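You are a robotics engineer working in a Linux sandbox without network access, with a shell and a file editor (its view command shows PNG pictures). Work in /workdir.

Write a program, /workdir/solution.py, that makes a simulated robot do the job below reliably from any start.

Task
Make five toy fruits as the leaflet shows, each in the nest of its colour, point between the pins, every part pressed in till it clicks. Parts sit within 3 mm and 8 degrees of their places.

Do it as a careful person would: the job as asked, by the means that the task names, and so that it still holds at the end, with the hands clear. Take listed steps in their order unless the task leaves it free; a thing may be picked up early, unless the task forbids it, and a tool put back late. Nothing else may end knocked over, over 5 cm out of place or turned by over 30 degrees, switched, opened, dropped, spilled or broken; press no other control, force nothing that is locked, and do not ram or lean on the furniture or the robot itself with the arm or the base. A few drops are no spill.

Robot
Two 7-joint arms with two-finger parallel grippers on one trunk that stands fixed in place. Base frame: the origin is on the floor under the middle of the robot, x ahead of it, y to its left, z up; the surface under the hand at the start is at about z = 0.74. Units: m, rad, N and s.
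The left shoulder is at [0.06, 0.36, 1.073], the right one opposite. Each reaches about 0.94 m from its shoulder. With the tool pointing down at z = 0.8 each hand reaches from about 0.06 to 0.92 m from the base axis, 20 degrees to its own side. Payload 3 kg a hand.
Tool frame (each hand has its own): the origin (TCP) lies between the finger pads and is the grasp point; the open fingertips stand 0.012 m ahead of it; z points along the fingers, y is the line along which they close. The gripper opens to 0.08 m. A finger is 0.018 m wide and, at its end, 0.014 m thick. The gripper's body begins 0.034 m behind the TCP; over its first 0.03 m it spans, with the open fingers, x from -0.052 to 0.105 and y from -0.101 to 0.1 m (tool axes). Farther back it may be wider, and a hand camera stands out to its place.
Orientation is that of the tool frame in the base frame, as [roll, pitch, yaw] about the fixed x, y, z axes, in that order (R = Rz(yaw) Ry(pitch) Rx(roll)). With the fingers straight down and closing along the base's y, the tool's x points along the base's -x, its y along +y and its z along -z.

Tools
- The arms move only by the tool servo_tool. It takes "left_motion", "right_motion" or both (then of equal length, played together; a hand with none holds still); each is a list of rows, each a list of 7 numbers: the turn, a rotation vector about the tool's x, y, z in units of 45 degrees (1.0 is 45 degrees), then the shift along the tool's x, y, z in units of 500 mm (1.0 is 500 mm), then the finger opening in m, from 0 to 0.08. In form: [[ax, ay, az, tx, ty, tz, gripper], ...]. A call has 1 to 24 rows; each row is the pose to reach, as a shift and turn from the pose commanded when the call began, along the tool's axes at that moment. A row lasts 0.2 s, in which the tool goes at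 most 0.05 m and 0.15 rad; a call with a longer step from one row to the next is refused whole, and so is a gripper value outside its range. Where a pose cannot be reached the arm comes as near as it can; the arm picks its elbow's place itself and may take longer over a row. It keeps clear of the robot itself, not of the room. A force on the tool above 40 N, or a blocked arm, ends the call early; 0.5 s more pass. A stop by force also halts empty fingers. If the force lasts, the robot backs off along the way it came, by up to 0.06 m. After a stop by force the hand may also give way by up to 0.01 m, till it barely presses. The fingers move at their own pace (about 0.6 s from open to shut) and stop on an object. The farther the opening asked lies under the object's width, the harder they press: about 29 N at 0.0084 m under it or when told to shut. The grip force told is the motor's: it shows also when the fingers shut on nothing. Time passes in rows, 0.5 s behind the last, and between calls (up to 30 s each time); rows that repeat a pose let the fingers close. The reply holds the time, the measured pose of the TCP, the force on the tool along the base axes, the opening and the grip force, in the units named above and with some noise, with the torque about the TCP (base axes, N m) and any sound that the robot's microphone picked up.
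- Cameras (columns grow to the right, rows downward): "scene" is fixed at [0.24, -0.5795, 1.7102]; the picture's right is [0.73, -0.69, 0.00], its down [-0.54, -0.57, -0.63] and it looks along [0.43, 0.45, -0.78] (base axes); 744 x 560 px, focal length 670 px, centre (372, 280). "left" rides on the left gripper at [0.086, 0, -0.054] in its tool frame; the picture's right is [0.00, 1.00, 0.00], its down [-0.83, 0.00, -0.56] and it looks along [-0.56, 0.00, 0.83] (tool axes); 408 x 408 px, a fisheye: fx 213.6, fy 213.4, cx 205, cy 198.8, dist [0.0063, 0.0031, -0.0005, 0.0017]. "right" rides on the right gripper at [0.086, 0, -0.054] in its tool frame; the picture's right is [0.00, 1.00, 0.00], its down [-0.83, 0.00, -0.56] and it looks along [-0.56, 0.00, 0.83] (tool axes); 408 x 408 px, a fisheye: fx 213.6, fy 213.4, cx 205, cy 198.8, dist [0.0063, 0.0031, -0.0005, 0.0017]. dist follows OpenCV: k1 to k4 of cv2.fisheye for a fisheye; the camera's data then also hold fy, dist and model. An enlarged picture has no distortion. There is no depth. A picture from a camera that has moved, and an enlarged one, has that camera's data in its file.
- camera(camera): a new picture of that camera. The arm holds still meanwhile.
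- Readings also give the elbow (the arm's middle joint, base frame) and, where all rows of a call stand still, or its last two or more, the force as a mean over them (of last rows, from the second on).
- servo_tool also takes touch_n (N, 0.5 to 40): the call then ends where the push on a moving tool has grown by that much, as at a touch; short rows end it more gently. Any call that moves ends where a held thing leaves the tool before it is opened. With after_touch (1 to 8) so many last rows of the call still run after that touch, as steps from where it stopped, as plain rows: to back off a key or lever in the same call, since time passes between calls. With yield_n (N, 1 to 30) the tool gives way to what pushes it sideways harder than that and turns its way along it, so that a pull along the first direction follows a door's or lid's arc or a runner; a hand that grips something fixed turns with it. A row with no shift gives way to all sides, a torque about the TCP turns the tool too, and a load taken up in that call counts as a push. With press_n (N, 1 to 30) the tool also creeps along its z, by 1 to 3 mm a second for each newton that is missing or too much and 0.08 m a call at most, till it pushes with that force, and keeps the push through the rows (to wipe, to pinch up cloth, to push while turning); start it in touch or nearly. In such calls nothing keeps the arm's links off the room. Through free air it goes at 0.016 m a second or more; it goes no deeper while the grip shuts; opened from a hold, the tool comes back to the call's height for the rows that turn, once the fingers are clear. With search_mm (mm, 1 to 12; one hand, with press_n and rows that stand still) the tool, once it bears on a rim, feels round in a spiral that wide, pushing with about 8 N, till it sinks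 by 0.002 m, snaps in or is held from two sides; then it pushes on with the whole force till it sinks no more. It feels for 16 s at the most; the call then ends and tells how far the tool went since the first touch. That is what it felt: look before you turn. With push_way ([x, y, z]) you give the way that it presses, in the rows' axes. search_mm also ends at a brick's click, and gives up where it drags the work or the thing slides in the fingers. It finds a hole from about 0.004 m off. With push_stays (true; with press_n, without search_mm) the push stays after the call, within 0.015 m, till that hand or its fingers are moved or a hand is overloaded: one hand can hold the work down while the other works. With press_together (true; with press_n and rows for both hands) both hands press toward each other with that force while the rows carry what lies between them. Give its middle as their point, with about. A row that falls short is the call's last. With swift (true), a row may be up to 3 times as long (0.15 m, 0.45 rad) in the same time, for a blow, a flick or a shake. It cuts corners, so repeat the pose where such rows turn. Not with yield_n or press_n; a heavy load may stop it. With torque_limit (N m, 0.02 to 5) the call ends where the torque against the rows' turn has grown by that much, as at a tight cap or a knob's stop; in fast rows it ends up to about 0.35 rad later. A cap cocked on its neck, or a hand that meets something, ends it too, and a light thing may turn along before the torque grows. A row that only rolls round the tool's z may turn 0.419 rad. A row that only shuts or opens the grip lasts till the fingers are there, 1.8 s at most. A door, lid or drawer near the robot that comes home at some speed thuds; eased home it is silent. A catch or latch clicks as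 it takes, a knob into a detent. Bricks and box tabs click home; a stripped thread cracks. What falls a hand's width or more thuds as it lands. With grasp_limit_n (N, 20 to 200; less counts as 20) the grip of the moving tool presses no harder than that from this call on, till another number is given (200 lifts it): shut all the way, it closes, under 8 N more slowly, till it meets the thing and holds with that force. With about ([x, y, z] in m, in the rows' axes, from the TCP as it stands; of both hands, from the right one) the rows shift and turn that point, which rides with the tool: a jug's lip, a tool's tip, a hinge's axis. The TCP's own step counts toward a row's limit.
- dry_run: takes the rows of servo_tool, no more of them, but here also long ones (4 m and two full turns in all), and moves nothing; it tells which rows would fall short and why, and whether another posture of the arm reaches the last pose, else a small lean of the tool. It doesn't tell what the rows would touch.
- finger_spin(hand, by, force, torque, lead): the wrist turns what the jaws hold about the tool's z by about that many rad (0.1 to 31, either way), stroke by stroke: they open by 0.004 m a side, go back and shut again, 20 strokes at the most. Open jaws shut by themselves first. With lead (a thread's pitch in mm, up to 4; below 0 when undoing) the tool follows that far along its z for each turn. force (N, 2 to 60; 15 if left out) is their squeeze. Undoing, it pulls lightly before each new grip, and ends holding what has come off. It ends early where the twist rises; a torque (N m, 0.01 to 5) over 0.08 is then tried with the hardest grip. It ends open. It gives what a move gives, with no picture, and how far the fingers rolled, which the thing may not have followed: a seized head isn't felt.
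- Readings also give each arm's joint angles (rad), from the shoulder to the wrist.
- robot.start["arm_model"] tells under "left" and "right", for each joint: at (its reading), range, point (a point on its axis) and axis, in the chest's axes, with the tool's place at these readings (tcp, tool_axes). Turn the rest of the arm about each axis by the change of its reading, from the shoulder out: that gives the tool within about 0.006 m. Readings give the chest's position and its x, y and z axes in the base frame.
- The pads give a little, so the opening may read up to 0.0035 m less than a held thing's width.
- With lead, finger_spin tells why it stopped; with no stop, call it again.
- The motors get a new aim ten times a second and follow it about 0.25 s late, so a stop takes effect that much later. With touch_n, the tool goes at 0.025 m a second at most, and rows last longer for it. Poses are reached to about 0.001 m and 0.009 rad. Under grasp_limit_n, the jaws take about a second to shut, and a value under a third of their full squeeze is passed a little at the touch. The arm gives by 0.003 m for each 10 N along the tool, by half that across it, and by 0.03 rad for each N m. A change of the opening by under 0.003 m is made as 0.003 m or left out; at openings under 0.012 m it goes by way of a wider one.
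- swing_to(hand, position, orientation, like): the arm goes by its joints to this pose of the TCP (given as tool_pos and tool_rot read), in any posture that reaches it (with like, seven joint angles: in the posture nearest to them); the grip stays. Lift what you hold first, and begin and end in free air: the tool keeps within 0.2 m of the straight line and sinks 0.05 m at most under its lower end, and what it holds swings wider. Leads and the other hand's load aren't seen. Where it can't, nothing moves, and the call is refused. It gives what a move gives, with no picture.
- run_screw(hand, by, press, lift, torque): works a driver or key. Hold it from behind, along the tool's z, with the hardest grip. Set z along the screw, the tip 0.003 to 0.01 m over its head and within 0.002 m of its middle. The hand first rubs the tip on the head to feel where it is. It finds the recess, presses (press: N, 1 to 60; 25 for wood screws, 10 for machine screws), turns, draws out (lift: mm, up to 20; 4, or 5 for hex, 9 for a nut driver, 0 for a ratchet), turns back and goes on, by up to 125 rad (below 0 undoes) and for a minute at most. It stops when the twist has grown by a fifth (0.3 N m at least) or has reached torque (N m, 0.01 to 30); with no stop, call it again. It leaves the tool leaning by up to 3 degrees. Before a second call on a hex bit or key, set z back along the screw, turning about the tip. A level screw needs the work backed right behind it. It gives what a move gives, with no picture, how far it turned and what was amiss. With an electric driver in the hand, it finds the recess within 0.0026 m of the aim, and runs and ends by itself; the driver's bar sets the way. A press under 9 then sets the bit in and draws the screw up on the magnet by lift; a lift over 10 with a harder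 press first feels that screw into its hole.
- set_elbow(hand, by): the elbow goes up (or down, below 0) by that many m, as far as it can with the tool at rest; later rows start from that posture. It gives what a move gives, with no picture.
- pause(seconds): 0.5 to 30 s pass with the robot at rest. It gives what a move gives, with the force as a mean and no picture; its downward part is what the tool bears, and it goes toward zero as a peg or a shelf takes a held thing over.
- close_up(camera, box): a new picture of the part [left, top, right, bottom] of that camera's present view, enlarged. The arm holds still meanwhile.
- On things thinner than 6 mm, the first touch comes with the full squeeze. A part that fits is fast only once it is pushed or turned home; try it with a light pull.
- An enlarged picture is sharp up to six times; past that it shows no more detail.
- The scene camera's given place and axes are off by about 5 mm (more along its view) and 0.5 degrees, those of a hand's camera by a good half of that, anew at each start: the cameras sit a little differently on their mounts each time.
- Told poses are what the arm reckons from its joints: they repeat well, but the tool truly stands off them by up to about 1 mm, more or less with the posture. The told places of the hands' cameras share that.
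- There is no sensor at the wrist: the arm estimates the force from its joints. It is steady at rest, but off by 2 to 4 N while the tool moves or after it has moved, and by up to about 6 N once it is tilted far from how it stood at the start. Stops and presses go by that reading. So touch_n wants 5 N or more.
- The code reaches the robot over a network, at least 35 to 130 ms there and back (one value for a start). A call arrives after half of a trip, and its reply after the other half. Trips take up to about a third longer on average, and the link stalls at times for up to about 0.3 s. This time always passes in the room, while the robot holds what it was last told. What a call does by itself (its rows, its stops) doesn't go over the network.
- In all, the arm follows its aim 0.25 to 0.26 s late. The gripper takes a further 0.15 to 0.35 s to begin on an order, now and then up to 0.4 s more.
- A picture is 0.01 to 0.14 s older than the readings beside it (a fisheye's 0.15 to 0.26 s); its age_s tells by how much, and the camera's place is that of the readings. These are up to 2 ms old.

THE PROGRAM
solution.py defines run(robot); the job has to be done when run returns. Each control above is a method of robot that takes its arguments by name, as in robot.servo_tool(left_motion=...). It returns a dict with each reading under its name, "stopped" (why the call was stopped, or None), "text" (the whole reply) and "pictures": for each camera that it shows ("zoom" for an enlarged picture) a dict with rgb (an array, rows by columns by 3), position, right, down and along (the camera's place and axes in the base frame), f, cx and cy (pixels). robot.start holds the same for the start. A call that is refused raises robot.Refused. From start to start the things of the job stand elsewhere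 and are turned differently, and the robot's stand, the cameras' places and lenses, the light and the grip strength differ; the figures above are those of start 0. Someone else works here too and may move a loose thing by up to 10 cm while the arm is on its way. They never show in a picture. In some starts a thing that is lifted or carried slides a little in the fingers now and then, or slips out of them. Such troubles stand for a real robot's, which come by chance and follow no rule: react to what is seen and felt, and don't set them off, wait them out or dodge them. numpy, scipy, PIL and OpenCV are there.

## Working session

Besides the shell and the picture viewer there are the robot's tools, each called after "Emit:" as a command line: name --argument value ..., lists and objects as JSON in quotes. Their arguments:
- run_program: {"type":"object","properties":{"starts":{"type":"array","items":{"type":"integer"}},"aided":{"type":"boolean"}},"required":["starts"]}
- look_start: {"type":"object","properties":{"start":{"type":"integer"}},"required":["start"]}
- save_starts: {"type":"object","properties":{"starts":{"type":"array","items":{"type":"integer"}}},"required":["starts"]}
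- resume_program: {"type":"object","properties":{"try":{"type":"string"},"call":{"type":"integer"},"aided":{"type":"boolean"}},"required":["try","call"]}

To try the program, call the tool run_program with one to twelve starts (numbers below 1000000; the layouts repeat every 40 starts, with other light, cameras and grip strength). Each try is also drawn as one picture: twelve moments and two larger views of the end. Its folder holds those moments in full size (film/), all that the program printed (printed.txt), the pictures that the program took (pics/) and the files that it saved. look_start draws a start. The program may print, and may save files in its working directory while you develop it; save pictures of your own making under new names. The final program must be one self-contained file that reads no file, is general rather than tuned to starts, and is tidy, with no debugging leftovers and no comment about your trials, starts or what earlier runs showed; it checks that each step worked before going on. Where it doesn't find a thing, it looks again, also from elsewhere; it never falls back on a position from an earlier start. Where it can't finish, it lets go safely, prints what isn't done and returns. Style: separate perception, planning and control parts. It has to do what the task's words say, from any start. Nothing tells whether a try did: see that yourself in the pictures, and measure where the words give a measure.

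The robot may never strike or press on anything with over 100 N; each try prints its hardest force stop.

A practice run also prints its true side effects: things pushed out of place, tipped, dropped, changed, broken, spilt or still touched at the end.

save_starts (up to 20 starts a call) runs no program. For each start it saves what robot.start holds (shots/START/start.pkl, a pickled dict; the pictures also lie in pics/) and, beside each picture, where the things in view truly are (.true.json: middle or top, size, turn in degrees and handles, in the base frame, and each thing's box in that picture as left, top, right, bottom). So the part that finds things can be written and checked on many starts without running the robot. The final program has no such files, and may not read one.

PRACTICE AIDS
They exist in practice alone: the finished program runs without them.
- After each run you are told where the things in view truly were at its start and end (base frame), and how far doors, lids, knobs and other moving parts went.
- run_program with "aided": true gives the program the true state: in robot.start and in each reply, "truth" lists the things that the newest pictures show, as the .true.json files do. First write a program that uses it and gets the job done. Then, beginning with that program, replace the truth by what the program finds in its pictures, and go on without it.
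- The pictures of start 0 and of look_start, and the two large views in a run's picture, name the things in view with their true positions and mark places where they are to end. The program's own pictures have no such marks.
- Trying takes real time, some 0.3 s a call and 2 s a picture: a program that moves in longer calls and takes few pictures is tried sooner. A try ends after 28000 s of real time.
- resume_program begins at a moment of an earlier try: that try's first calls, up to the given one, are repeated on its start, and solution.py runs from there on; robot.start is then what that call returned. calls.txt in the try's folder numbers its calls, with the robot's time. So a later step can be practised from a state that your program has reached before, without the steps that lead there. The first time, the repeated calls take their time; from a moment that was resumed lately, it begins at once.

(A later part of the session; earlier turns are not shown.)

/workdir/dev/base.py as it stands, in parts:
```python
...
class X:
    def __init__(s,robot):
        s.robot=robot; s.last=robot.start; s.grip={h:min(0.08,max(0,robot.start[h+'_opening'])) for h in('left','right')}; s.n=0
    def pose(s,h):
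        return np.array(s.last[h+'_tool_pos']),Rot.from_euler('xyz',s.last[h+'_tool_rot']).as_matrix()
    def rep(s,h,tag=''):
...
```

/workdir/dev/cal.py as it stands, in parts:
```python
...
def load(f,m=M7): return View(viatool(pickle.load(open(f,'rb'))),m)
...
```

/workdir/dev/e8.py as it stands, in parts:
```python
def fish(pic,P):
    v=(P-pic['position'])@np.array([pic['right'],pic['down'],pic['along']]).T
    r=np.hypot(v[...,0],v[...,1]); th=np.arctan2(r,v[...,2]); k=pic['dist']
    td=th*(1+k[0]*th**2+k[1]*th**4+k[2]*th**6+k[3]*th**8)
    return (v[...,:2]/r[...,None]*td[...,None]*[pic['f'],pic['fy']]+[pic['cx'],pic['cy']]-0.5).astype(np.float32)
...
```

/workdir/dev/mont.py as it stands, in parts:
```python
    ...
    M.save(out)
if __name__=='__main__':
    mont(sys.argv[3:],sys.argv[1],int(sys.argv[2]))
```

View /tmp/m.png

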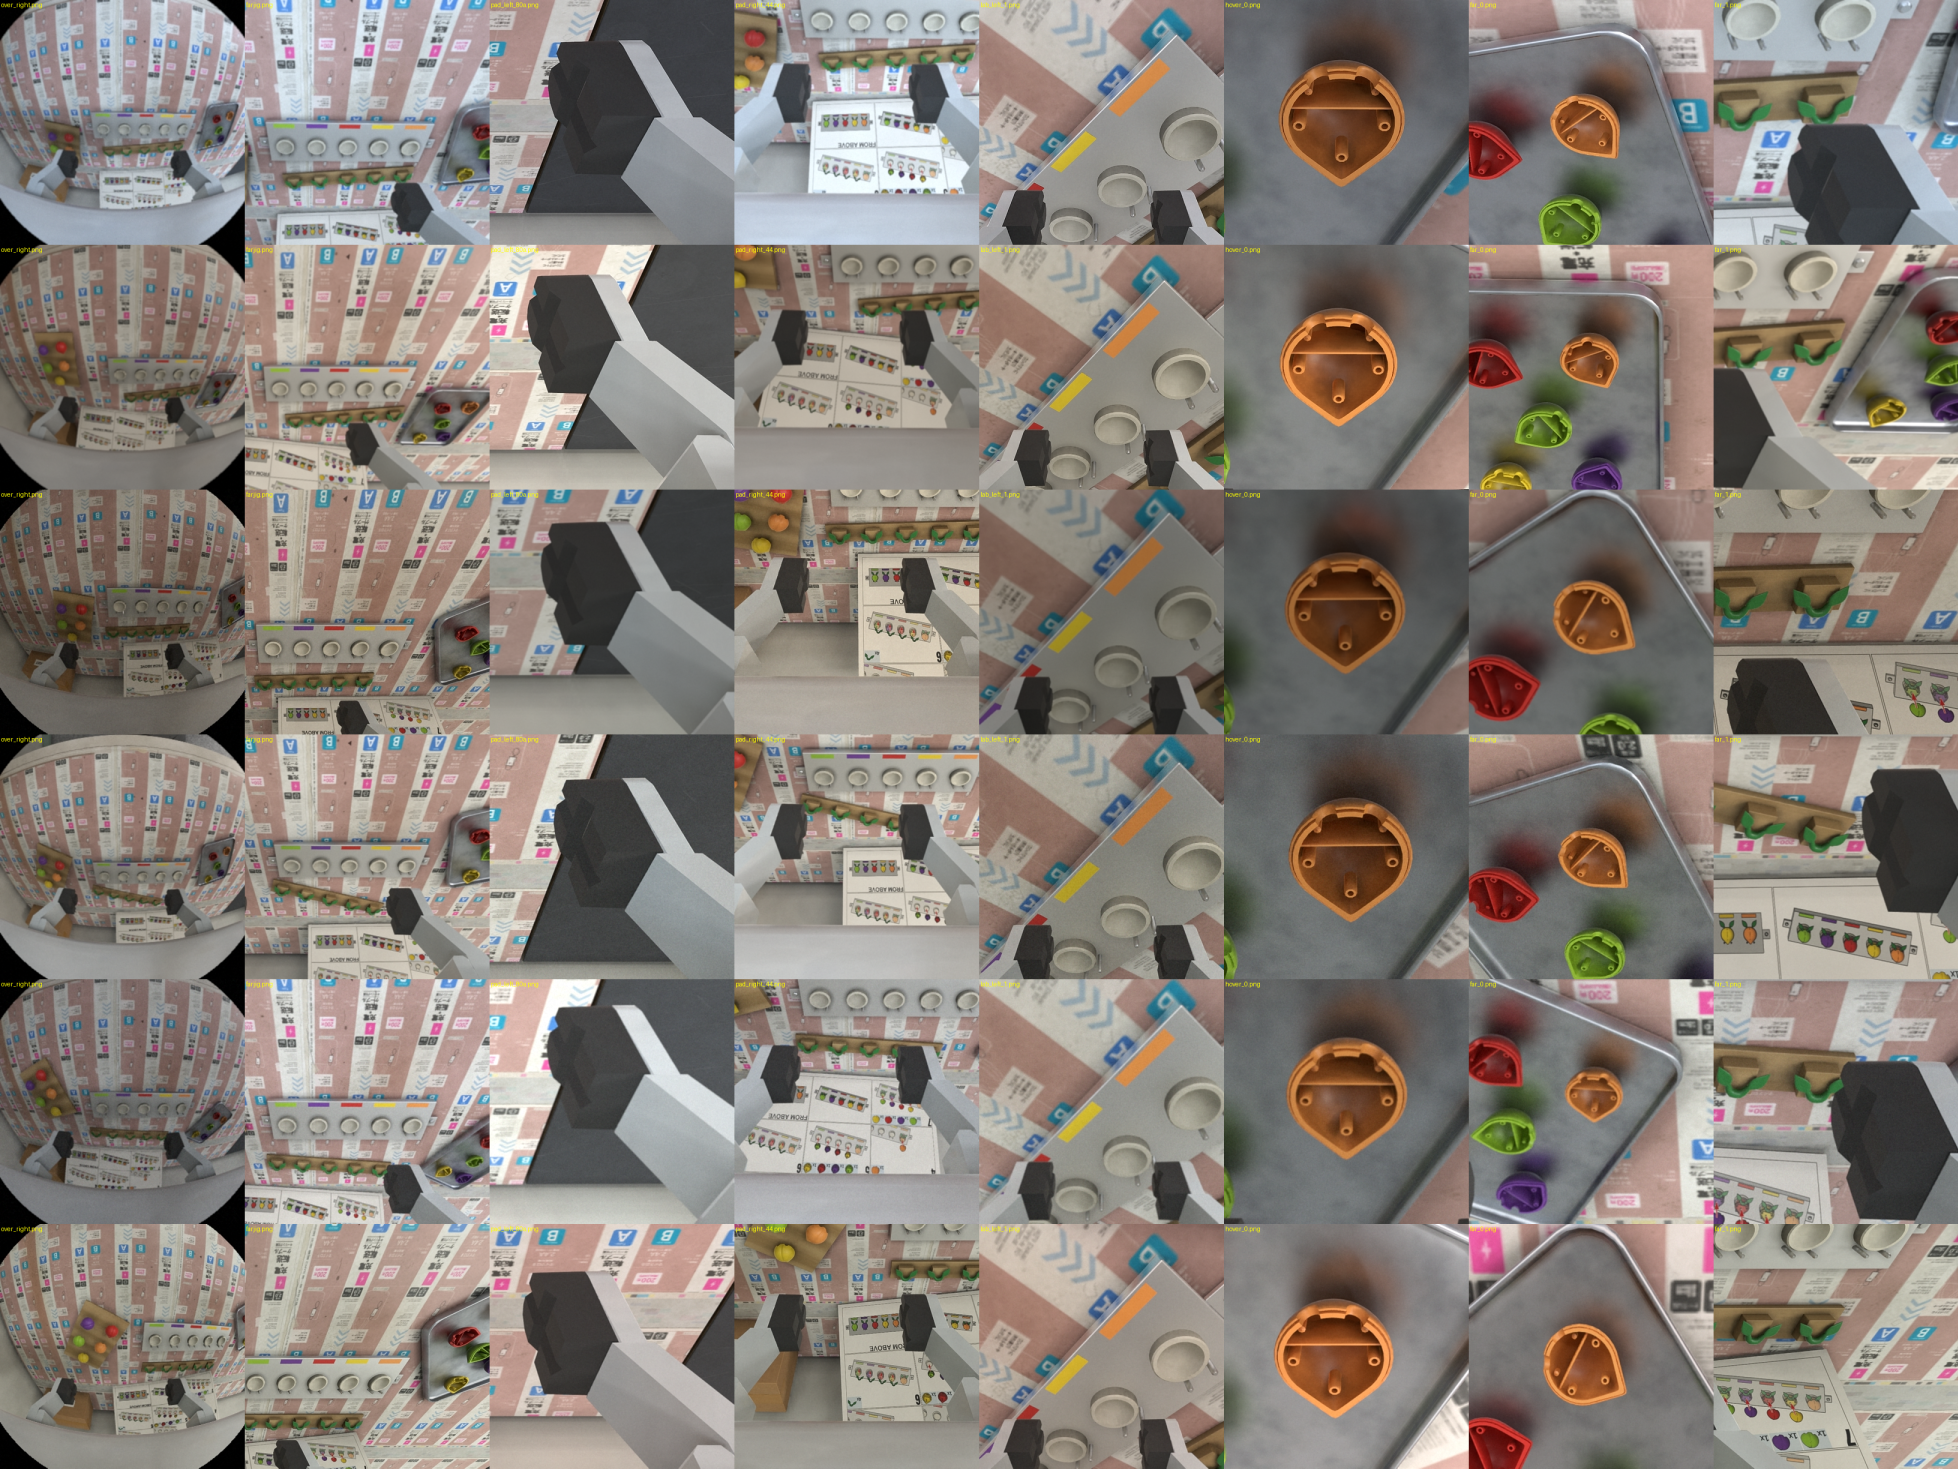

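```bash
mkdir -p /workdir/src; cd /workdir; cat > src/p0_head.py <<'E'
"""Assemble five toy fruits (back shell, leaf sprig, face shell) in the nests of a jig.

The file has three parts. Perception fits shape models to the pictures of the hand
cameras, planning chooses arms and grasps, and control carries the steps out and checks
them. Poses are 4 x 4 matrices in the base frame; lengths are in m, angles in degrees.
"""
import itertools
from dataclasses import dataclass

import cv2
import numpy as np
from scipy.ndimage import gaussian_filter1d
from scipy.optimize import least_squares
from scipy.spatial import cKDTree
from scipy.spatial.transform import Rotation

MM = 0.001


# ---------------------------------------------------------------------------------------
# Geometry
# ---------------------------------------------------------------------------------------

def rigid(position=(0, 0, 0), rotation=np.eye(3)):
    pose = np.eye(4)
    pose[:3, :3], pose[:3, 3] = rotation, position
    return pose


def shift(x=0.0, y=0.0, z=0.0):
    return rigid((x, y, z))


def turn(axis, degrees):
    return rigid(rotation=Rotation.from_euler(axis, degrees, degrees=True).as_matrix())


def twist(six):
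    """The pose for a shift in mm followed by a rotation vector in degrees."""
    return rigid(six[:3] * MM, cv2.Rodrigues(np.radians(six[3:]))[0])


def inverse(pose):
    return rigid(-pose[:3, 3] @ pose[:3, :3], pose[:3, :3].T)


def transform(pose, points):
    return points @ pose[:3, :3].T + pose[:3, 3]


def rotation_vector(pose):
    return Rotation.from_matrix(pose[:3, :3]).as_rotvec(degrees=True)


def distance(a, b):
    return np.linalg.norm(a[:3, 3] - b[:3, 3])


def angle(a, b):
    return np.linalg.norm(rotation_vector(inverse(a) @ b))


def heading(pose):
    return np.degrees(np.arctan2(pose[1, 0], pose[0, 0]))


def lean(pose):
    """How far the pose's z axis is off the upward vertical."""
    return np.degrees(np.arccos(np.clip(pose[2, 2], -1, 1)))


def unit(vectors):
    return vectors / (np.linalg.norm(vectors, axis=-1, keepdims=True) + 1e-12)


def grid(*axes):
    return np.stack(np.meshgrid(*axes, indexing="ij"), -1).reshape(-1, len(axes))
E
cat > dev/c1.py <<'E'
exec(open('/workdir/src/p0_head.py').read())
import pickle,glob
np.set_printoptions(precision=3,suppress=True,linewidth=170)
CA=np.array([[0,1,0],[-0.8271,0,-0.562],[-0.562,0,0.8271]]).T; u,_,vt=np.linalg.svd(CA); MOUNT=rigid([0.086,0,-0.054],u@vt)
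class V:
    def __init__(s,f):
        d=pickle.load(open(f,'rb')); s.d=d; h=d['hand']; st=d['state']; s.tool=rigid(st[h+'_tool_pos'],Rotation.from_euler('xyz',st[h+'_tool_rot']).as_matrix())
        s.f=d['f']; s.c=np.array([d['cx'],d['cy']])-0.5; s.rgb=d['rgb']; s.img=cv2.GaussianBlur(s.rgb.astype(np.float32),(0,0),0.7); s.open=st[h+'_opening']
        s.told=rigid(d['position'],np.array([d['right'],d['down'],d['along']]).T)
    def proj(s,P,m):
        v=transform(inverse(s.tool@MOUNT@twist(m)),P); return v[:,:2]/v[:,2:]*s.f+s.c
def edges(img,obj,u,n,span,th=0.01):
    s=np.arange(-span-6,span+6.01,0.5); q=(u[:,None]+n[:,None]*s[None,:,None]).astype(np.float32)
    L=cv2.remap(img,q[...,0],q[...,1],cv2.INTER_LINEAR,borderMode=cv2.BORDER_REPLICATE); O=cv2.remap(obj,q[...,0],q[...,1],cv2.INTER_LINEAR,borderMode=cv2.BORDER_REPLICATE)
    g=np.linalg.norm(gaussian_filter1d(L,1.5,axis=1,order=1),axis=2)
    go=-gaussian_filter1d(O,5,axis=1,order=1)
    sc=(g*np.clip(go,0,None))[:,12:-12]; k=sc.argmax(1)+12
    r=np.arange(len(u))
    for _ in range(4): k=np.clip(k+(g[r,k+1]>g[r,k])*1-(g[r,k-1]>g[r,k])*(g[r,k+1]<=g[r,k]),2,len(s)-3)
    a,b,c=g[r,k-1],g[r,k],g[r,k+1]
    d=s[k]+0.5*np.clip(0.5*(a-c)/np.minimum(a-2*b+c,-1e-6),-0.5,0.5)
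    return d,(go[r,k]>th)&(u.min(1)>6)&(u.max(1)<402)
def wire(segs,n=8):
    t=(np.arange(n)+1)/(n+1); P=np.vstack([a+(b-a)*t[:,None] for a,b in np.array(segs,float)]); T=np.repeat([unit(b-a) for a,b in np.array(segs,float)],n,0)
    return P*MM,T
segs=[]
for i in range(5):
    c=[(-4.5,-20),(4.5,-20),(4.5,20),(-4.5,20)]; c=[(a,b+(2-i)*62,0) for a,b in c]; segs+=[(c[k],c[(k+1)%4]) for k in range(4)]
LP,LT=wire(segs)
if __name__=='__main__':
  out={}
  for s in (1,2,6,14,15,18):
    lab=np.array(open(f'runs/012_start{s}/printed.txt').read().split('[')[1].split(']')[0].split(),float)
    for h in('left','right'):
        W=[V(f) for f in sorted(glob.glob(f'runs/012_start{s}/lab_{h}_*.pkl'))]
        for v in W: f=v.img+5; v.obj=np.clip((1-f.min(-1)/f.max(-1)-0.15)/0.25,0,1).astype(np.float32)
        x=np.zeros(10+6*len(W))
        def pr(x,j,P): return W[j].proj(transform(W[j].tool@twist(x[10+6*j:16+6*j])@inverse(W[j].tool)@rigid(lab+x[6:9]*MM)@turn('z',x[9]),P),x[:6])
        for span in (16,10,5,3,3):
            obs=[]
            for j,v in enumerate(W):
                u=pr(x,j,LP); t=unit(pr(x,j,LP+LT*1e-4)-u); n=np.c_[-t[:,1],t[:,0]]; d,ok=edges(v.img,v.obj,u,n,span); obs.append((ok,n[ok],(u+n*d[:,None])[ok]))
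            def res(x): return np.concatenate([((pr(x,j,LP[ok])-q)*n).sum(1) for j,(ok,n,q) in enumerate(obs)]+[x[:3]/3*.5,x[3:6]/0.3*.5,[x[8]/3],x[10:]/np.tile([.1,.1,.1,.04,.04,.04],len(W))*0.5])
            r=least_squares(res,x,loss='cauchy',f_scale=max(0.7,span/5),max_nfev=15); x=r.x
        print(s,h,'mount',x[:6],'jig',lab*1e3+x[6:9],round(x[9],2),'med',np.median(abs(r.fun)).round(2),len(r.fun),'offs',abs(x[10:].reshape(-1,6)).max(0))
        out[s,h]=x[:6]
  pickle.dump(out,open('dev/mounts.pk','wb'))
E
time python3 dev/c1.py
```

```text
1 left mount [ 1.303  3.008  3.75   0.342  0.057 -0.268] jig [ 629.825 -183.835  751.791] 0.09 med 0.16 393 offs [0.07  1.091 0.065 0.017 0.023 0.009]
1 right mount [-1.906  2.647  3.707 -0.063  0.011 -0.47 ] jig [ 630.154 -185.009  751.737] 0.04 med 0.14 445 offs [0.146 0.394 0.687 0.031 0.013 0.011]
2 left mount [ 2.527  1.513 -6.58   0.064 -0.232  0.041] jig [ 629.089 -134.52   751.57 ] -0.14 med 0.13 414 offs [0.027 0.101 0.086 0.015 0.008 0.013]
2 right mount [ 1.691  0.068 -3.479 -0.033 -0.293 -0.107] jig [ 629.871 -134.148  752.075] -0.03 med 0.14 509 offs [0.098 0.214 0.194 0.042 0.017 0.006]
6 left mount [ 0.81   1.469 -2.621 -0.138 -0.139  0.23 ] jig [ 579.987 -133.992  751.973] 0.0 med 0.1 439 offs [0.034 0.101 0.052 0.024 0.024 0.057]
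6 right mount [ 0.865 -1.361 -3.783  0.171 -0.019  0.016] jig [ 579.718 -133.662  751.053] 0.06 med 0.14 516 offs [0.127 0.121 0.215 0.009 0.019 0.026]
14 left mount [-0.697  0.456  1.717  0.154 -0.136 -0.096] jig [ 679.9   -184.177  751.156] 0.14 med 0.12 428 offs [0.13  0.311 0.179 0.027 0.015 0.026]
14 right mount [ 1.884 -2.741 -3.181 -0.375 -0.106 -0.192] jig [ 680.018 -184.221  752.343] -0.02 med 0.13 510 offs [0.121 0.074 0.321 0.028 0.047 0.024]
15 left mount [-1.119  3.251 -2.594  0.054  0.09   0.158] jig [ 629.692 -184.522  752.078] -0.18 med 0.12 422 offs [0.069 0.433 0.139 0.025 0.013 0.021]
15 right mount [ 3.75   0.563  0.848 -0.165 -0.001 -0.429] jig [ 629.606 -183.384  751.771] 0.15 med 0.12 497 offs [0.065 0.084 0.217 0.015 0.03  0.006]
18 left mount [ 4.47  -0.555 -4.188  0.296 -0.2   -0.001] jig [580.352 -33.302 752.029] 0.12 med 0.09 408 offs [0.028 0.179 0.054 0.029 0.03  0.021]
18 right mount [ 2.164 -1.523 -0.349 -0.102 -0.125  0.039] jig [579.989 -33.758 751.803] 0.1 med 0.15 505 offs [0.057 0.114 0.084 0.037 0.032 0.016]
real	0m6.708s
user	0m13.033s
sys	0m0.056s
```

```bash
cd /workdir; cat > /tmp/t.py <<'E'
import sys; sys.path.insert(0,'/workdir/dev')
from c1 import *
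for s,h in ((1,'left'),(1,'right'),(15,'left'),(6,'left')):
    for f in sorted(glob.glob(f'runs/012_start{s}/lab_{h}_*.pkl'))+sorted(glob.glob(f'runs/012_start{s}/pad_{h}_*.pkl'))[:1]:
        v=V(f); D=v.told@inverse(v.tool@MOUNT)
        print(s,h,f[-9:],(v.told[:3,3]-(v.tool@MOUNT)[:3,3])*1e3,rotation_vector(D),v.d['age_s'],v.d['state'][h+'_joint angles'],v.d['state']['chest position'])
E
python3 /tmp/t.py
```

```text
1 left eft_0.pkl [-0.181 -0.53   1.2  ] [ 0.056  0.036 -0.025] 0.211 [0.522, 0.866, 0.185, 1.426, -0.175, 0.871, 0.756] [0.0001, -0.0001, 1.073]
1 left eft_1.pkl [ 0.116 -0.665  1.2  ] [ 0.029 -0.005 -0.043] 0.205 [0.417, 0.89, 0.33, 1.421, -0.33, 0.887, -0.026] [0.0001, -0.0001, 1.073]
1 left eft_2.pkl [ 0.277 -0.712  1.229] [ 0.08   0.073 -0.059] 0.186 [0.661, 0.848, 0.007, 1.445, -0.003, 0.845, 1.539] [0.0001, -0.0001, 1.073]
1 left eft_3.pkl [ 0.184 -0.8    0.757] [ 0.07   0.064 -0.082] 0.204 [0.506, 1.337, 0.225, 0.546, 0.038, 1.569, 0.798] [0.0001, -0.0001, 1.073]
1 left eft_4.pkl [-0.039 -0.838  0.98 ] [ 0.01  -0.031 -0.019] 0.21 [0.7, 0.637, 0.03, 1.817, -0.417, 0.52, 1.07] [0.0001, -0.0001, 1.073]
1 left eft_0.pkl [-0.2   -0.573  0.8  ] [ 0.069  0.013 -0.031] 0.188 [0.136, -0.129, 0.098, 2.416, 0.016, 0.853, 0.222] [0.0001, -0.0001, 1.073]
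1 right ght_0.pkl [-0.617  0.823 -0.543] [ 0.035 -0.051 -0.074] 0.212 [0.25, 0.503, 0.002, 2.079, 0.002, 0.564, 0.25] [0.0001, -0.0001, 1.073]
1 right ght_1.pkl [-0.448  1.003 -0.871] [ 0.02  -0.02  -0.011] 0.229 [0.421, 0.51, -0.164, 2.075, 0.147, 0.572, 1.026] [0.0001, -0.0001, 1.073]
1 right ght_2.pkl [-0.212  0.214 -0.428] [ 0.005  0.011 -0.028] 0.22 [0.08, 0.51, 0.171, 2.079, -0.152, 0.565, -0.515] [0.0001, -0.0001, 1.073]
1 right ght_3.pkl [-0.75   0.685  0.384] [ 0.035  0.028 -0.041] 0.244 [0.176, 0.859, 0.042, 1.408, 0.07, 1.374, 0.182] [0.0001, -0.0001, 1.073]
1 right ght_4.pkl [-0.482  0.461 -0.125] [ 0.069  0.059 -0.025] 0.214 [0.436, 0.323, -0.169, 2.431, -0.202, 0.129, 0.48] [0.0001, -0.0001, 1.073]
1 right ght_0.pkl [-0.702  0.667 -0.1  ] [ 0.045 -0.    -0.132] 0.233 [0.185, -0.129, 0.049, 2.416, 0.01, 0.853, 0.222] [0.0001, -0.0001, 1.073]
15 left eft_0.pkl [ 0.692 -0.249  1.328] [-0.01  -0.062  0.012] 0.16 [0.531, 0.881, 0.187, 1.395, -0.185, 0.885, 0.77] [0.0001, 0.0, 1.0728]
15 left eft_1.pkl [0.686 0.311 1.071] [-0.008 -0.084 -0.01 ] 0.183 [0.424, 0.909, 0.333, 1.384, -0.333, 0.909, -0.026] [0.0001, 0.0, 1.0728]
15 left eft_2.pkl [ 0.882 -0.19   0.7  ] [ 0.034 -0.068  0.067] 0.18 [0.665, 0.864, 0.01, 1.414, -0.01, 0.862, 1.55] [0.0001, 0.0, 1.0728]
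15 left eft_3.pkl [0.753 0.229 1.112] [ 0.016 -0.073  0.024] 0.18 [0.527, 1.391, 0.218, 0.443, 0.031, 1.6, 0.836] [0.0001, 0.0, 1.0728]
15 left eft_4.pkl [ 0.417 -0.336  0.975] [ 0.031 -0.089 -0.046] 0.166 [0.757, 0.653, -0.026, 1.796, -0.353, 0.511, 1.035] [0.0001, 0.0, 1.0728]
15 left eft_0.pkl [0.5   0.077 0.9  ] [ 0.041 -0.129  0.028] 0.187 [0.127, -0.129, 0.106, 2.416, 0.019, 0.853, 0.22] [0.0001, 0.0, 1.0728]
6 left eft_0.pkl [-0.7   -0.283  1.2  ] [-0.027 -0.03   0.069] 0.203 [0.459, 0.693, 0.213, 1.751, -0.208, 0.721, 0.78] [0.0001, 0.0, 1.0731]
6 left eft_1.pkl [-0.82  -0.252  1.042] [-0.122 -0.022  0.106] 0.212 [0.321, 0.724, 0.37, 1.738, -0.356, 0.749, 0.002] [0.0001, 0.0, 1.0731]
6 left eft_2.pkl [-0.724 -0.287  0.971] [-0.049 -0.047  0.058] 0.222 [0.621, 0.679, 0.033, 1.759, -0.024, 0.707, 1.538] [0.0001, 0.0, 1.0731]
6 left eft_3.pkl [-0.75  -0.285  1.084] [-0.081 -0.04  -0.024] 0.21 [0.387, 1.107, 0.293, 0.998, 0.007, 1.489, 0.578] [0.0001, 0.0, 1.0731]
6 left eft_4.pkl [-0.683 -0.223  1.175] [-0.112  0.033 -0.036] 0.211 [0.674, 0.496, 0.03, 2.068, -0.496, 0.408, 1.134] [0.0001, 0.0, 1.0731]
6 left eft_0.pkl [-0.6   -0.283  1.1  ] [-0.054 -0.054  0.063] 0.226 [0.096, -0.127, 0.136, 2.414, 0.023, 0.855, 0.216] [0.0001, 0.0, 1.0731]
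```

```bash
cd /workdir; cat > /tmp/t.py <<'E'
import sys; sys.path.insert(0,'/workdir/dev')
from c1 import *
for s in (1,2,14,15):
    lab=np.array(open(f'runs/012_start{s}/printed.txt').read().split('[')[1].split(']')[0].split(),float)
    for h in('left','right'):
      W=[V(f) for f in sorted(glob.glob(f'runs/012_start{s}/lab_{h}_*.pkl'))]
      for v in W: f=v.img+5; v.obj=np.clip((1-f.min(-1)/f.max(-1)-0.15)/0.25,0,1).astype(np.float32); v.t0=v.tool
      for mode in (0,1):
        if mode:
            dR=np.mean([rotation_vector(v.told@inverse(v.t0@MOUNT)) for v in W],0); dp=np.mean([(v.told-v.t0@MOUNT)[:3,3] for v in W],0)
            for v in W:
                u,_,vt=np.linalg.svd(v.told[:3,:3]); v.tool=rigid(v.told[:3,3]-dp,Rotation.from_rotvec(-dR,degrees=True).as_matrix()@u@vt)@inverse(MOUNT)
        x=np.zeros(10+6*len(W))
        def pr(x,j,P): return W[j].proj(transform(W[j].tool@twist(x[10+6*j:16+6*j])@inverse(W[j].tool)@rigid(lab+x[6:9]*MM)@turn('z',x[9]),P),x[:6])
        for span in (16,10,5,3,3):
            obs=[]
            for j,v in enumerate(W):
                u=pr(x,j,LP); t=unit(pr(x,j,LP+LT*1e-4)-u); n=np.c_[-t[:,1],t[:,0]]; d,ok=edges(v.img,v.obj,u,n,span); obs.append((ok,n[ok],(u+n*d[:,None])[ok]))
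            def res(x): return np.concatenate([((pr(x,j,LP[ok])-q)*n).sum(1) for j,(ok,n,q) in enumerate(obs)]+[x[:3]/3*.5,x[3:6]/0.3*.5,[x[8]/3],x[10:]/np.tile([.1,.1,.1,.04,.04,.04],len(W))*0.5])
            r=least_squares(res,x,loss='cauchy',f_scale=max(0.7,span/5),max_nfev=15); x=r.x
        print(s,h,mode,'mount',x[:6],'jig',lab*1e3+x[6:9],round(x[9],2),'offs',np.linalg.norm(x[10:].reshape(-1,6)[:,:3],axis=1))
E
python3 /tmp/t.py
```

```text
1 left 0 mount [ 1.303  3.008  3.75   0.342  0.057 -0.268] jig [ 629.825 -183.835  751.791] 0.09 offs [0.089 0.058 0.068 1.093 0.044]
1 left 1 mount [ 1.231  3.155  3.717  0.408  0.086 -0.233] jig [ 629.756 -183.848  751.825] 0.06 offs [0.305 0.078 0.083 1.155 0.099]
1 right 0 mount [-1.906  2.647  3.707 -0.063  0.011 -0.47 ] jig [ 630.154 -185.009  751.737] 0.04 offs [0.169 0.69  0.058 0.511 0.174]
1 right 1 mount [-1.842  3.529  3.355 -0.087 -0.003 -0.464] jig [ 630.671 -184.985  752.538] 0.03 offs [0.1   0.198 0.072 0.453 0.246]
2 left 0 mount [ 2.527  1.513 -6.58   0.064 -0.232  0.041] jig [ 629.089 -134.52   751.57 ] -0.14 offs [0.105 0.032 0.096 0.06  0.066]
2 left 1 mount [ 2.534  1.393 -6.172  0.091 -0.168 -0.063] jig [ 629.279 -134.337  751.169] -0.03 offs [0.079 0.038 0.045 0.201 0.019]
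2 right 0 mount [ 1.691  0.068 -3.479 -0.033 -0.293 -0.107] jig [ 629.871 -134.148  752.075] -0.03 offs [0.14  0.217 0.204 0.108 0.218]
2 right 1 mount [ 1.691  0.293 -3.08   0.001 -0.259 -0.144] jig [ 630.133 -134.051  751.791] 0.01 offs [0.082 0.029 0.301 0.027 0.048]
14 left 0 mount [-0.697  0.456  1.717  0.154 -0.136 -0.096] jig [ 679.9   -184.177  751.156] 0.14 offs [0.24  0.128 0.056 0.312 0.036]
14 left 1 mount [-0.549  0.578  1.372  0.097 -0.2   -0.046] jig [ 679.783 -184.157  751.611] 0.06 offs [0.164 0.069 0.076 0.349 0.038]
14 right 0 mount [ 1.884 -2.741 -3.181 -0.375 -0.106 -0.192] jig [ 680.018 -184.221  752.343] -0.02 offs [0.094 0.106 0.15  0.322 0.079]
14 right 1 mount [ 1.986 -2.297 -3.05  -0.326 -0.133 -0.17 ] jig [ 680.283 -184.22   752.269] -0.05 offs [0.078 0.514 0.078 0.026 0.172]
15 left 0 mount [-1.119  3.251 -2.594  0.054  0.09   0.158] jig [ 629.692 -184.522  752.078] -0.18 offs [0.228 0.06  0.089 0.29  0.435]
15 left 1 mount [-1.231  3.075 -2.117  0.01   0.156  0.127] jig [ 629.929 -184.426  751.673] -0.13 offs [0.168 0.045 0.099 0.009 0.062]
15 right 0 mount [ 3.75   0.563  0.848 -0.165 -0.001 -0.429] jig [ 629.606 -183.384  751.771] 0.15 offs [0.048 0.036 0.085 0.105 0.222]
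15 right 1 mount [ 3.854  0.452  1.262 -0.222 -0.075 -0.323] jig [ 629.868 -183.47   751.48 ] 0.03 offs [0.054 0.083 0.094 0.048 0.08 ]
```

```bash
cd /workdir; cat > dev/c2.py <<'E'
from c1 import *
M=pickle.load(open('dev/mounts.pk','rb'))
def pad(q,o):
    xa,za,xb0,yb0,xb1,yb1,yc0,yc1,xd,zd=q
    S=[((xa,2,za),(xa,7.5,za)),((xb0,yb0,9),(xb1,yb1,-5)),((8,yc0,-6),(-8,yc1,-6)),((xd,6.5,zd),(xd,1.5,zd))]
    S=np.array(S,float); S[...,1]+=o*500; return wire(np.vstack([S,(S*[1,-1,1])[:,::-1]]))
W={}
for (s,h),m in M.items():
    for f in sorted(glob.glob(f'runs/012_start{s}/pad_{h}_*.pkl')):
        v=V(f); v.tool=np.eye(4); g=v.img.mean(-1); v.obj=np.clip(-np.log(g+10)*0.8+4,0,1).astype(np.float32); v.o=round(v.open/0.004)*0.004; W.setdefault((s,h),[]).append(v)
print([v.open for k in W for v in W[k]])
q0=np.array([7.7,11.2,8.7,8.8,9,9.3,7.5,7.5,-9,-6.]); keys=list(W); x=np.r_[q0,np.zeros(6*len(keys))]
def obsfor(v,q,m,span):
    P,T=pad(q,v.o); u=v.proj(P,m); t=unit(v.proj(P+T*1e-4,m)-u); n=np.c_[t[:,1],-t[:,0]]; d,ok=edges(v.img,v.obj,u,n,span); return ok,n[ok],(u+n*d[:,None])[ok]
for span in (16,8,4,3):
    obs=[(k,v,*obsfor(v,x[:10],M[key]+x[10+6*k:16+6*k],span)) for k,key in enumerate(keys) for v in W[key]]
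    def res(x):
        PP={o:pad(x[:10],o)[0] for o in {v.o for _,v,*_ in obs}}
        return np.concatenate([((v.proj(PP[v.o][ok],M[keys[k]]+x[10+6*k:16+6*k])-q)*n).sum(1) for k,v,ok,n,q in obs]+[(x[:10]-q0)*2,x[10:]/np.tile([.3,.3,.3,.05,.05,.05],len(keys))*0.5])
    r=least_squares(res,x,loss='cauchy',f_scale=max(0.7,span/5),max_nfev=10); x=r.x
    print(x[:10],np.median(abs(r.fun)))
print(x[10:].reshape(-1,6))
ims=[]
for k,v,ok,n,q in obs[:4]+obs[4:8]+obs[16:20]:
    im=v.rgb.copy()
    for a in v.proj(pad(x[:10],v.o)[0],M[keys[k]]+x[10+6*k:16+6*k]): cv2.circle(im,tuple(np.rint(a).astype(int).tolist()),1,(255,0,0),-1)
    ims.append(im)
cv2.imwrite('/tmp/m.png',np.vstack([np.hstack(ims[k:k+4]) for k in (0,4,8)])[...,::-1])
# pads alone
Q=x[:10]
for key in keys:
    out=[]
    for sel in ([0,1,2,3],[2,3],[0,1],[1]):
        m=np.zeros(6)
        for span in (40,16,8,4,3):
            obs=[(W[key][j],*obsfor(W[key][j],Q,m,span)) for j in sel]
            m=least_squares(lambda m:np.concatenate([((v.proj(pad(Q,v.o)[0][ok],m)-q)*n).sum(1) for v,ok,n,q in obs]+[m/[3,3,3,.25,.25,.25]*2]),m,loss='cauchy',f_scale=max(0.7,span/5),max_nfev=10).x
        D=MOUNT@twist(m)@inverse(MOUNT@twist(M[key])); P=np.array([[0,0,0.055]])
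        out.append(((transform(D,P)-P)[0]*1e3).round(2))
    print(key,*out)
E
time python3 dev/c2.py
```

```text
[0.0, 0.0439, 0.0799, 0.0799, 0.0, 0.0439, 0.0799, 0.0799, 0.0, 0.0441, 0.08, 0.08, 0.0, 0.0441, 0.08, 0.08, 0.0, 0.0439, 0.0799, 0.0799, 0.0, 0.0439, 0.0799, 0.0799, 0.0, 0.0442, 0.08, 0.08, 0.0, 0.0442, 0.08, 0.08, 0.0, 0.044, 0.08, 0.08, 0.0, 0.044, 0.08, 0.08, 0.0, 0.044, 0.0801, 0.0801, 0.0, 0.044, 0.0801, 0.0801]
[ 7.8   11.397 10.676  8.053 10.609  8.128  6.867  6.814 -8.299 -4.754] 0.5859026061382383
[ 7.689 11.431 10.427  8.159 10.537  8.103  6.755  6.728 -7.46  -5.151] 0.34674403844735974
[ 7.87  11.272 10.417  8.151 10.507  8.098  6.745  6.729 -6.776 -5.517] 0.3267749764364582
[ 7.866 11.26  10.395  8.15  10.485  8.098  6.743  6.73  -6.783 -5.528] 0.3320794346347942
[[-0.294 -0.412  1.332  0.04   0.085  0.113]
 [ 0.694  0.205  0.445 -0.01  -0.193  0.313]
 [-0.661 -0.137  1.163  0.011  0.224 -0.188]
 [ 0.246 -0.176  1.387 -0.003 -0.023  0.045]
 [-0.112 -0.166  1.048  0.023  0.034 -0.008]
 [ 0.09   0.206  1.215 -0.009 -0.009 -0.077]
 [ 0.054  0.216  0.318 -0.009 -0.01   0.112]
 [ 0.047  0.186  1.372 -0.002 -0.022  0.054]
 [ 0.027 -0.381  1.138  0.004  0.023 -0.112]
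 [ 0.05  -0.167  1.381 -0.003 -0.052  0.18 ]
 [-0.266 -0.512  1.52   0.02   0.064  0.047]
 [ 0.144 -0.032  0.931 -0.003 -0.063  0.122]]
(1, 'left') [-0.26 -0.11  1.39] [-0.53 -0.12  1.38] [-1.08 -0.18  1.62] [-1.69 -0.19  2.06]
(1, 'right') [-0.4   0.2   0.24] [-0.39  0.22  0.23] [-0.5   0.32  0.29] [-1.33  0.38  0.83]
(2, 'left') [-0.6  -0.06  1.06] [-0.57 -0.08  1.06] [-0.82 -0.04  1.18] [-1.66 -0.07  1.83]
(2, 'right') [-0.63  0.18  1.24] [-0.59  0.21  1.24] [-0.57  0.34  1.2 ] [-1.49  0.34  1.95]
(6, 'left') [-0.3  -0.01  0.99] [-0.26 -0.    0.99] [-0.62  0.06  1.17] [-1.24 -0.08  1.63]
(6, 'right') [-1.01  0.08  0.88] [-0.98  0.08  0.86] [-1.31  0.1   1.03] [-2.06  0.08  1.57]
(14, 'left') [-0.5   0.01  0.13] [-0.46  0.03  0.13] [-0.82  0.12  0.29] [-1.52  0.09  0.79]
(14, 'right') [-0.62 -0.02  1.03] [-0.57 -0.02  1.03] [-0.82  0.07  1.14] [-1.49  0.04  1.74]
(15, 'left') [-0.38  0.1   1.16] [-0.34  0.07  1.17] [-0.63  0.03  1.3 ] [-1.3  -0.02  1.77]
(15, 'right') [-0.52 -0.11  1.24] [-0.47 -0.09  1.24] [-1.32 -0.1   1.25] [-1.48 -0.09  1.87]
(18, 'left') [-0.63 -0.1   1.58] [-0.62 -0.08  1.57] [-0.95 -0.03  1.74] [-1.74 -0.13  2.26]
(18, 'right') [-0.41 -0.04  0.78] [-0.39 -0.01  0.78] [-0.48  0.12  0.81] [-1.46 -0.02  1.45]
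real	0m7.619s
user	0m10.343s
sys	0m0.136s
```

View /tmp/m.png

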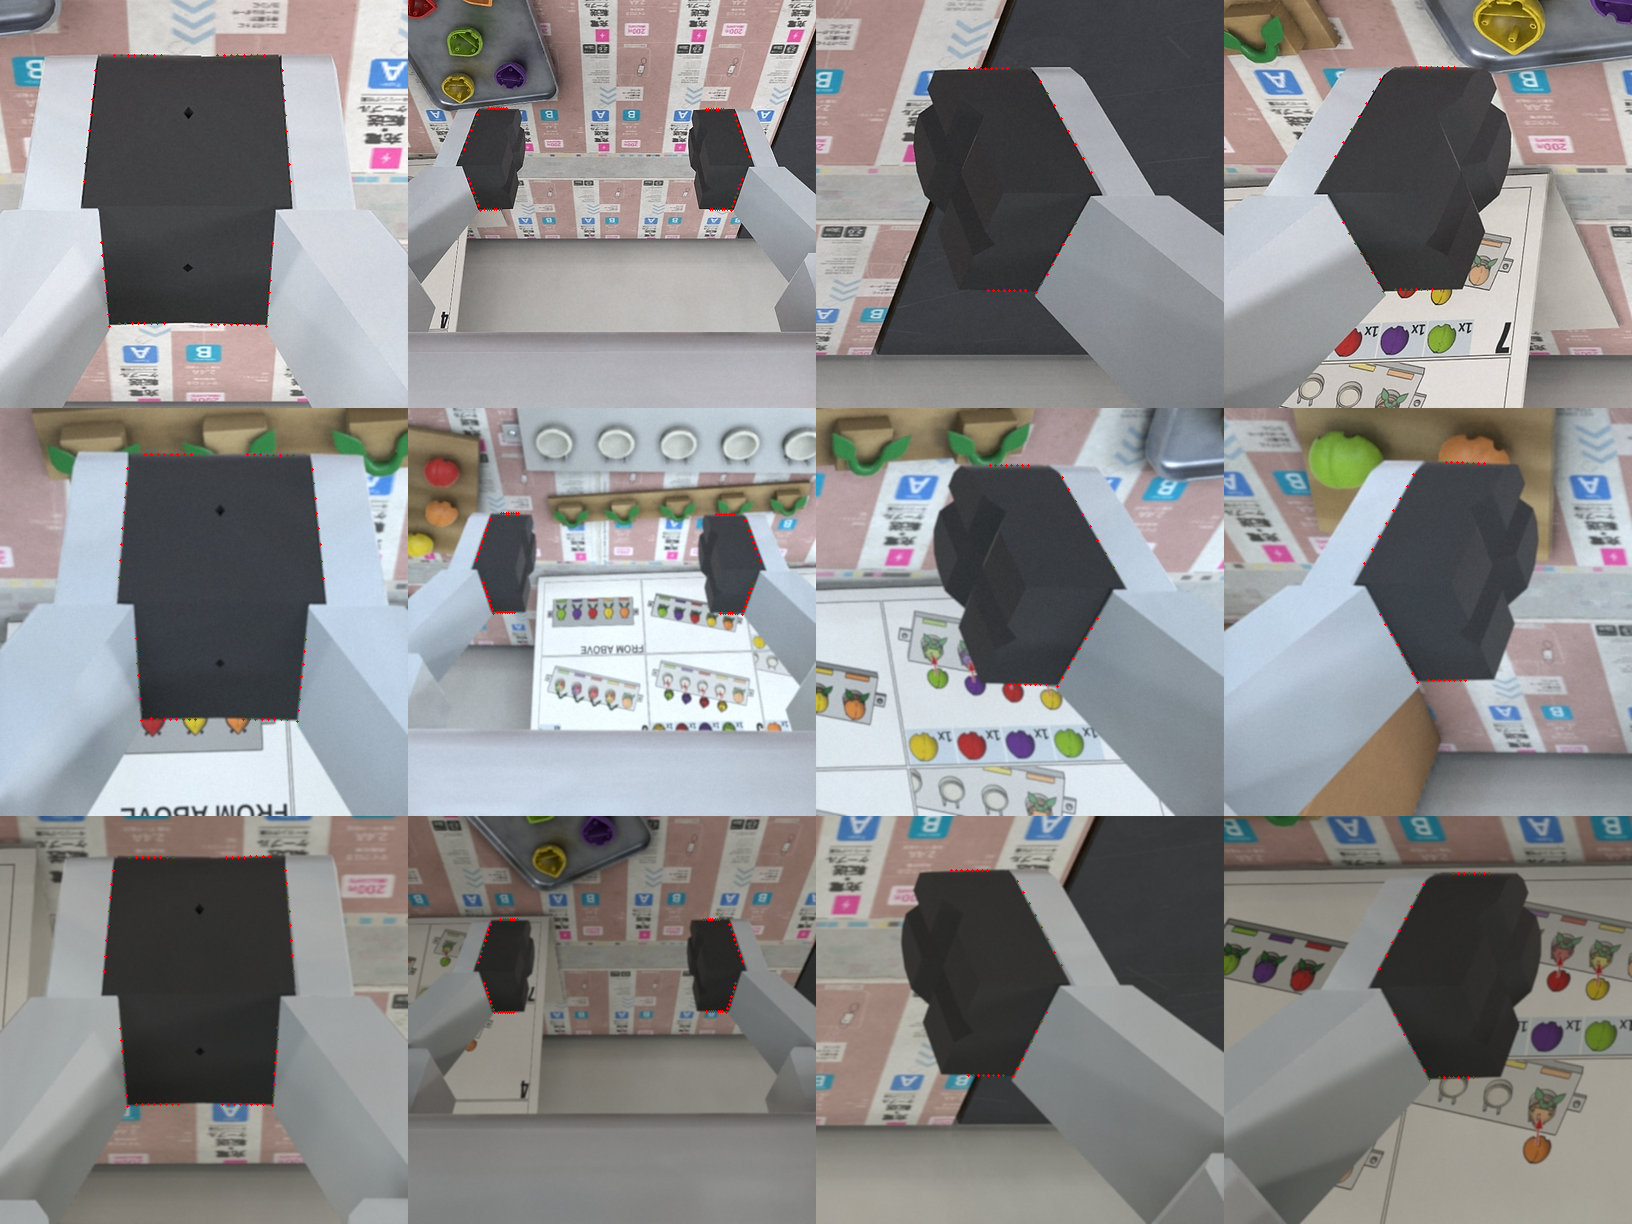

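```bash
cd /workdir; python3 - <<'E'
s=open('dev/c2.py').read()
s=s.replace("xa,za,xb0,yb0,xb1,yb1,yc0,yc1,xd,zd=q","xa,za,xb,yb0,yb1,yc,zc,zc1,xd,zd=q")
s=s.replace("((xb0,yb0,9),(xb1,yb1,-5)),((8,yc0,-6),(-8,yc1,-6))","((xb,yb0,10),(xb,yb1,-4)),((8,yc,zc),(-8,yc,zc1))")
s=s.replace("q0=np.array([7.7,11.2,8.7,8.8,9,9.3,7.5,7.5,-9,-6.])","q0=np.array([7.9,11.3,8.7,8.2,8.2,6.8,-4.5,-4.5,-8.5,-4.5])").replace("(x[:10]-q0)*2","(x[:10]-q0)*1").replace("[.3,.3,.3,.05,.05,.05]","[.15,.15,.15,.04,.04,.04]").replace("loss='cauchy',f_scale=max(0.7,span/5),max_nfev=10); x=r.x","loss='soft_l1',f_scale=max(0.7,span/5),max_nfev=20); x=r.x")
open('dev/c2.py','w').write(s)
E
python3 dev/c2.py | tail -n +2
```

```text
[ 8.091 10.58  10.983  8.141  8.134  6.758 -6.932 -6.983 -6.842 -6.149] 0.41888139966863125
[ 7.861 10.78  10.961  8.087  8.18   6.745 -7.036 -6.851 -6.838 -6.161] 0.40282464571590426
[ 7.86  10.748 10.981  8.114  8.152  6.742 -7.036 -6.943 -6.918 -6.147] 0.36169539233724535
[ 7.852 10.75  10.988  8.118  8.147  6.741 -7.033 -6.961 -6.924 -6.148] 0.3574086190519463
[[-0.258 -0.236  0.181  0.086  0.066  0.128]
 [ 0.604  0.235 -0.687 -0.043 -0.15   0.28 ]
 [-0.546 -0.03   0.03   0.004  0.167 -0.165]
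 [ 0.213 -0.076  0.224  0.005 -0.003  0.04 ]
 [-0.108 -0.074 -0.094  0.019  0.029 -0.007]
 [ 0.096  0.288  0.07  -0.012 -0.01  -0.076]
 [ 0.035  0.292 -0.796 -0.022  0.001  0.113]
 [ 0.035  0.25   0.229 -0.007 -0.013  0.05 ]
 [ 0.054 -0.238  0.01   0.014  0.009 -0.103]
 [ 0.009 -0.059  0.222  0.014 -0.033  0.159]
 [-0.241 -0.365  0.353  0.053  0.05   0.051]
 [ 0.098  0.037 -0.214 -0.008 -0.041  0.107]]
(1, 'left') [ 0.5  -0.11  0.39] [ 0.44 -0.09  0.38] [-0.54 -0.18  0.65] [-1.08 -0.19  1.06]
(1, 'right') [ 0.18  0.19 -0.77] [ 0.2   0.22 -0.77] [ 0.1   0.3  -0.73] [-0.72  0.39 -0.19]
(2, 'left') [-0.04 -0.06  0.04] [-0.02 -0.07  0.04] [-0.21 -0.03  0.13] [-1.08 -0.07  0.82]
(2, 'right') [-0.05  0.18  0.24] [-0.01  0.23  0.24] [0.05 0.34 0.17] [-0.87  0.33  0.93]
(6, 'left') [ 0.28 -0.01 -0.02] [ 0.32 -0.   -0.02] [-0.05  0.05  0.16] [-0.65 -0.08  0.62]
(6, 'right') [-0.42  0.09 -0.12] [-0.37  0.09 -0.14] [-0.71  0.1   0.02] [-1.46  0.08  0.56]
(14, 'left') [ 0.09  0.02 -0.86] [ 0.12  0.03 -0.87] [-0.24  0.12 -0.7 ] [-0.9   0.08 -0.22]
(14, 'right') [-0.01 -0.02  0.03] [ 0.02 -0.01  0.03] [-0.18  0.07  0.11] [-0.87  0.02  0.74]
(15, 'left') [0.18 0.09 0.16] [0.23 0.07 0.17] [-0.07  0.02  0.28] [-0.72 -0.02  0.75]
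(15, 'right') [ 0.08 -0.11  0.24] [ 0.12 -0.09  0.24] [ 0.15 -0.1   0.19] [-0.89 -0.09  0.86]
(18, 'left') [-0.04 -0.09  0.58] [-0.03 -0.08  0.58] [-0.37 -0.03  0.74] [-1.13 -0.13  1.25]
(18, 'right') [ 0.19 -0.03 -0.21] [ 0.21 -0.01 -0.22] [ 0.1   0.11 -0.18] [-0.86 -0.01  0.45]
```

```bash
cd /workdir; sed -i "s/glob.glob(f'runs\/012_start{s}\/pad_{h}_\*.pkl'))/glob.glob(f'runs\/012_start{s}\/pad_{h}_[48]*.pkl'))/; s/for sel in (\[0,1,2,3\],\[2,3\],\[0,1\],\[1\])/for sel in ([0,1,2],[1,2],[0])/" dev/c2.py; python3 dev/c2.py | tail -n +2
```

```text
[ 7.482 11.07   9.082  9.279  9.335  8.099 -5.39  -5.484 -7.968 -5.557] 0.25437177779664394
[ 6.783 11.642  9.147  9.292  9.295  7.921 -5.734 -5.743 -8.292 -5.406] 0.19148200689144368
[ 6.661 11.72   9.15   9.293  9.298  7.92  -5.745 -5.757 -8.414 -5.346] 0.18079653102302956
[ 6.651 11.724  9.149  9.293  9.299  7.919 -5.748 -5.761 -8.438 -5.334] 0.17998300830209601
[[-0.3   -0.262  0.331  0.046  0.098  0.111]
 [ 0.21   0.3   -0.552 -0.047  0.004  0.223]
 [-0.182 -0.028 -0.076  0.004  0.036 -0.127]
 [ 0.149 -0.064  0.198  0.017  0.04   0.037]
 [-0.103 -0.092 -0.137  0.013  0.035 -0.017]
 [ 0.08   0.241  0.028 -0.017  0.003 -0.072]
 [-0.109  0.258 -0.731 -0.039  0.051  0.078]
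 [ 0.018  0.19   0.195 -0.005  0.008  0.048]
 [ 0.045 -0.245 -0.033  0.007  0.002 -0.11 ]
 [ 0.005 -0.037  0.309  0.01   0.005  0.159]
 [-0.176 -0.424  0.324  0.039  0.067  0.041]
 [ 0.027  0.004 -0.163 -0.01   0.006  0.09 ]]
(1, 'left') [ 0.07 -0.07  0.49] [ 0.01 -0.07  0.48] [-0.29 -0.16  0.56]
(1, 'right') [ 0.04  0.18 -0.7 ] [ 0.04  0.19 -0.69] [ 0.14  0.22 -0.76]
(2, 'left') [ 0.02 -0.02 -0.05] [ 0.02 -0.02 -0.05] [-0.01 -0.04 -0.  ]
(2, 'right') [-0.01  0.25  0.23] [-0.02  0.25  0.23] [0.14 0.32 0.16]
(6, 'left') [ 0.28  0.02 -0.05] [ 0.28  0.02 -0.05] [ 0.37 -0.01 -0.09]
(6, 'right') [-0.37  0.11 -0.14] [-0.37  0.11 -0.14] [-0.37  0.1  -0.11]
(14, 'left') [ 0.03  0.01 -0.81] [ 0.04  0.01 -0.81] [ 0.01  0.03 -0.79]
(14, 'right') [0.03 0.04 0.04] [0.02 0.02 0.04] [0.14 0.06 0.02]
(15, 'left') [0.16 0.06 0.12] [0.16 0.05 0.13] [0.28 0.01 0.04]
(15, 'right') [-0.  -0.   0.3] [ 0.01 -0.    0.3 ] [ 0.03 -0.04  0.28]
(18, 'left') [-0.    0.02  0.57] [-0.    0.02  0.57] [-0.04  0.01  0.59]
(18, 'right') [ 0.16  0.04 -0.15] [ 0.16  0.04 -0.16] [ 0.17  0.08 -0.13]
```

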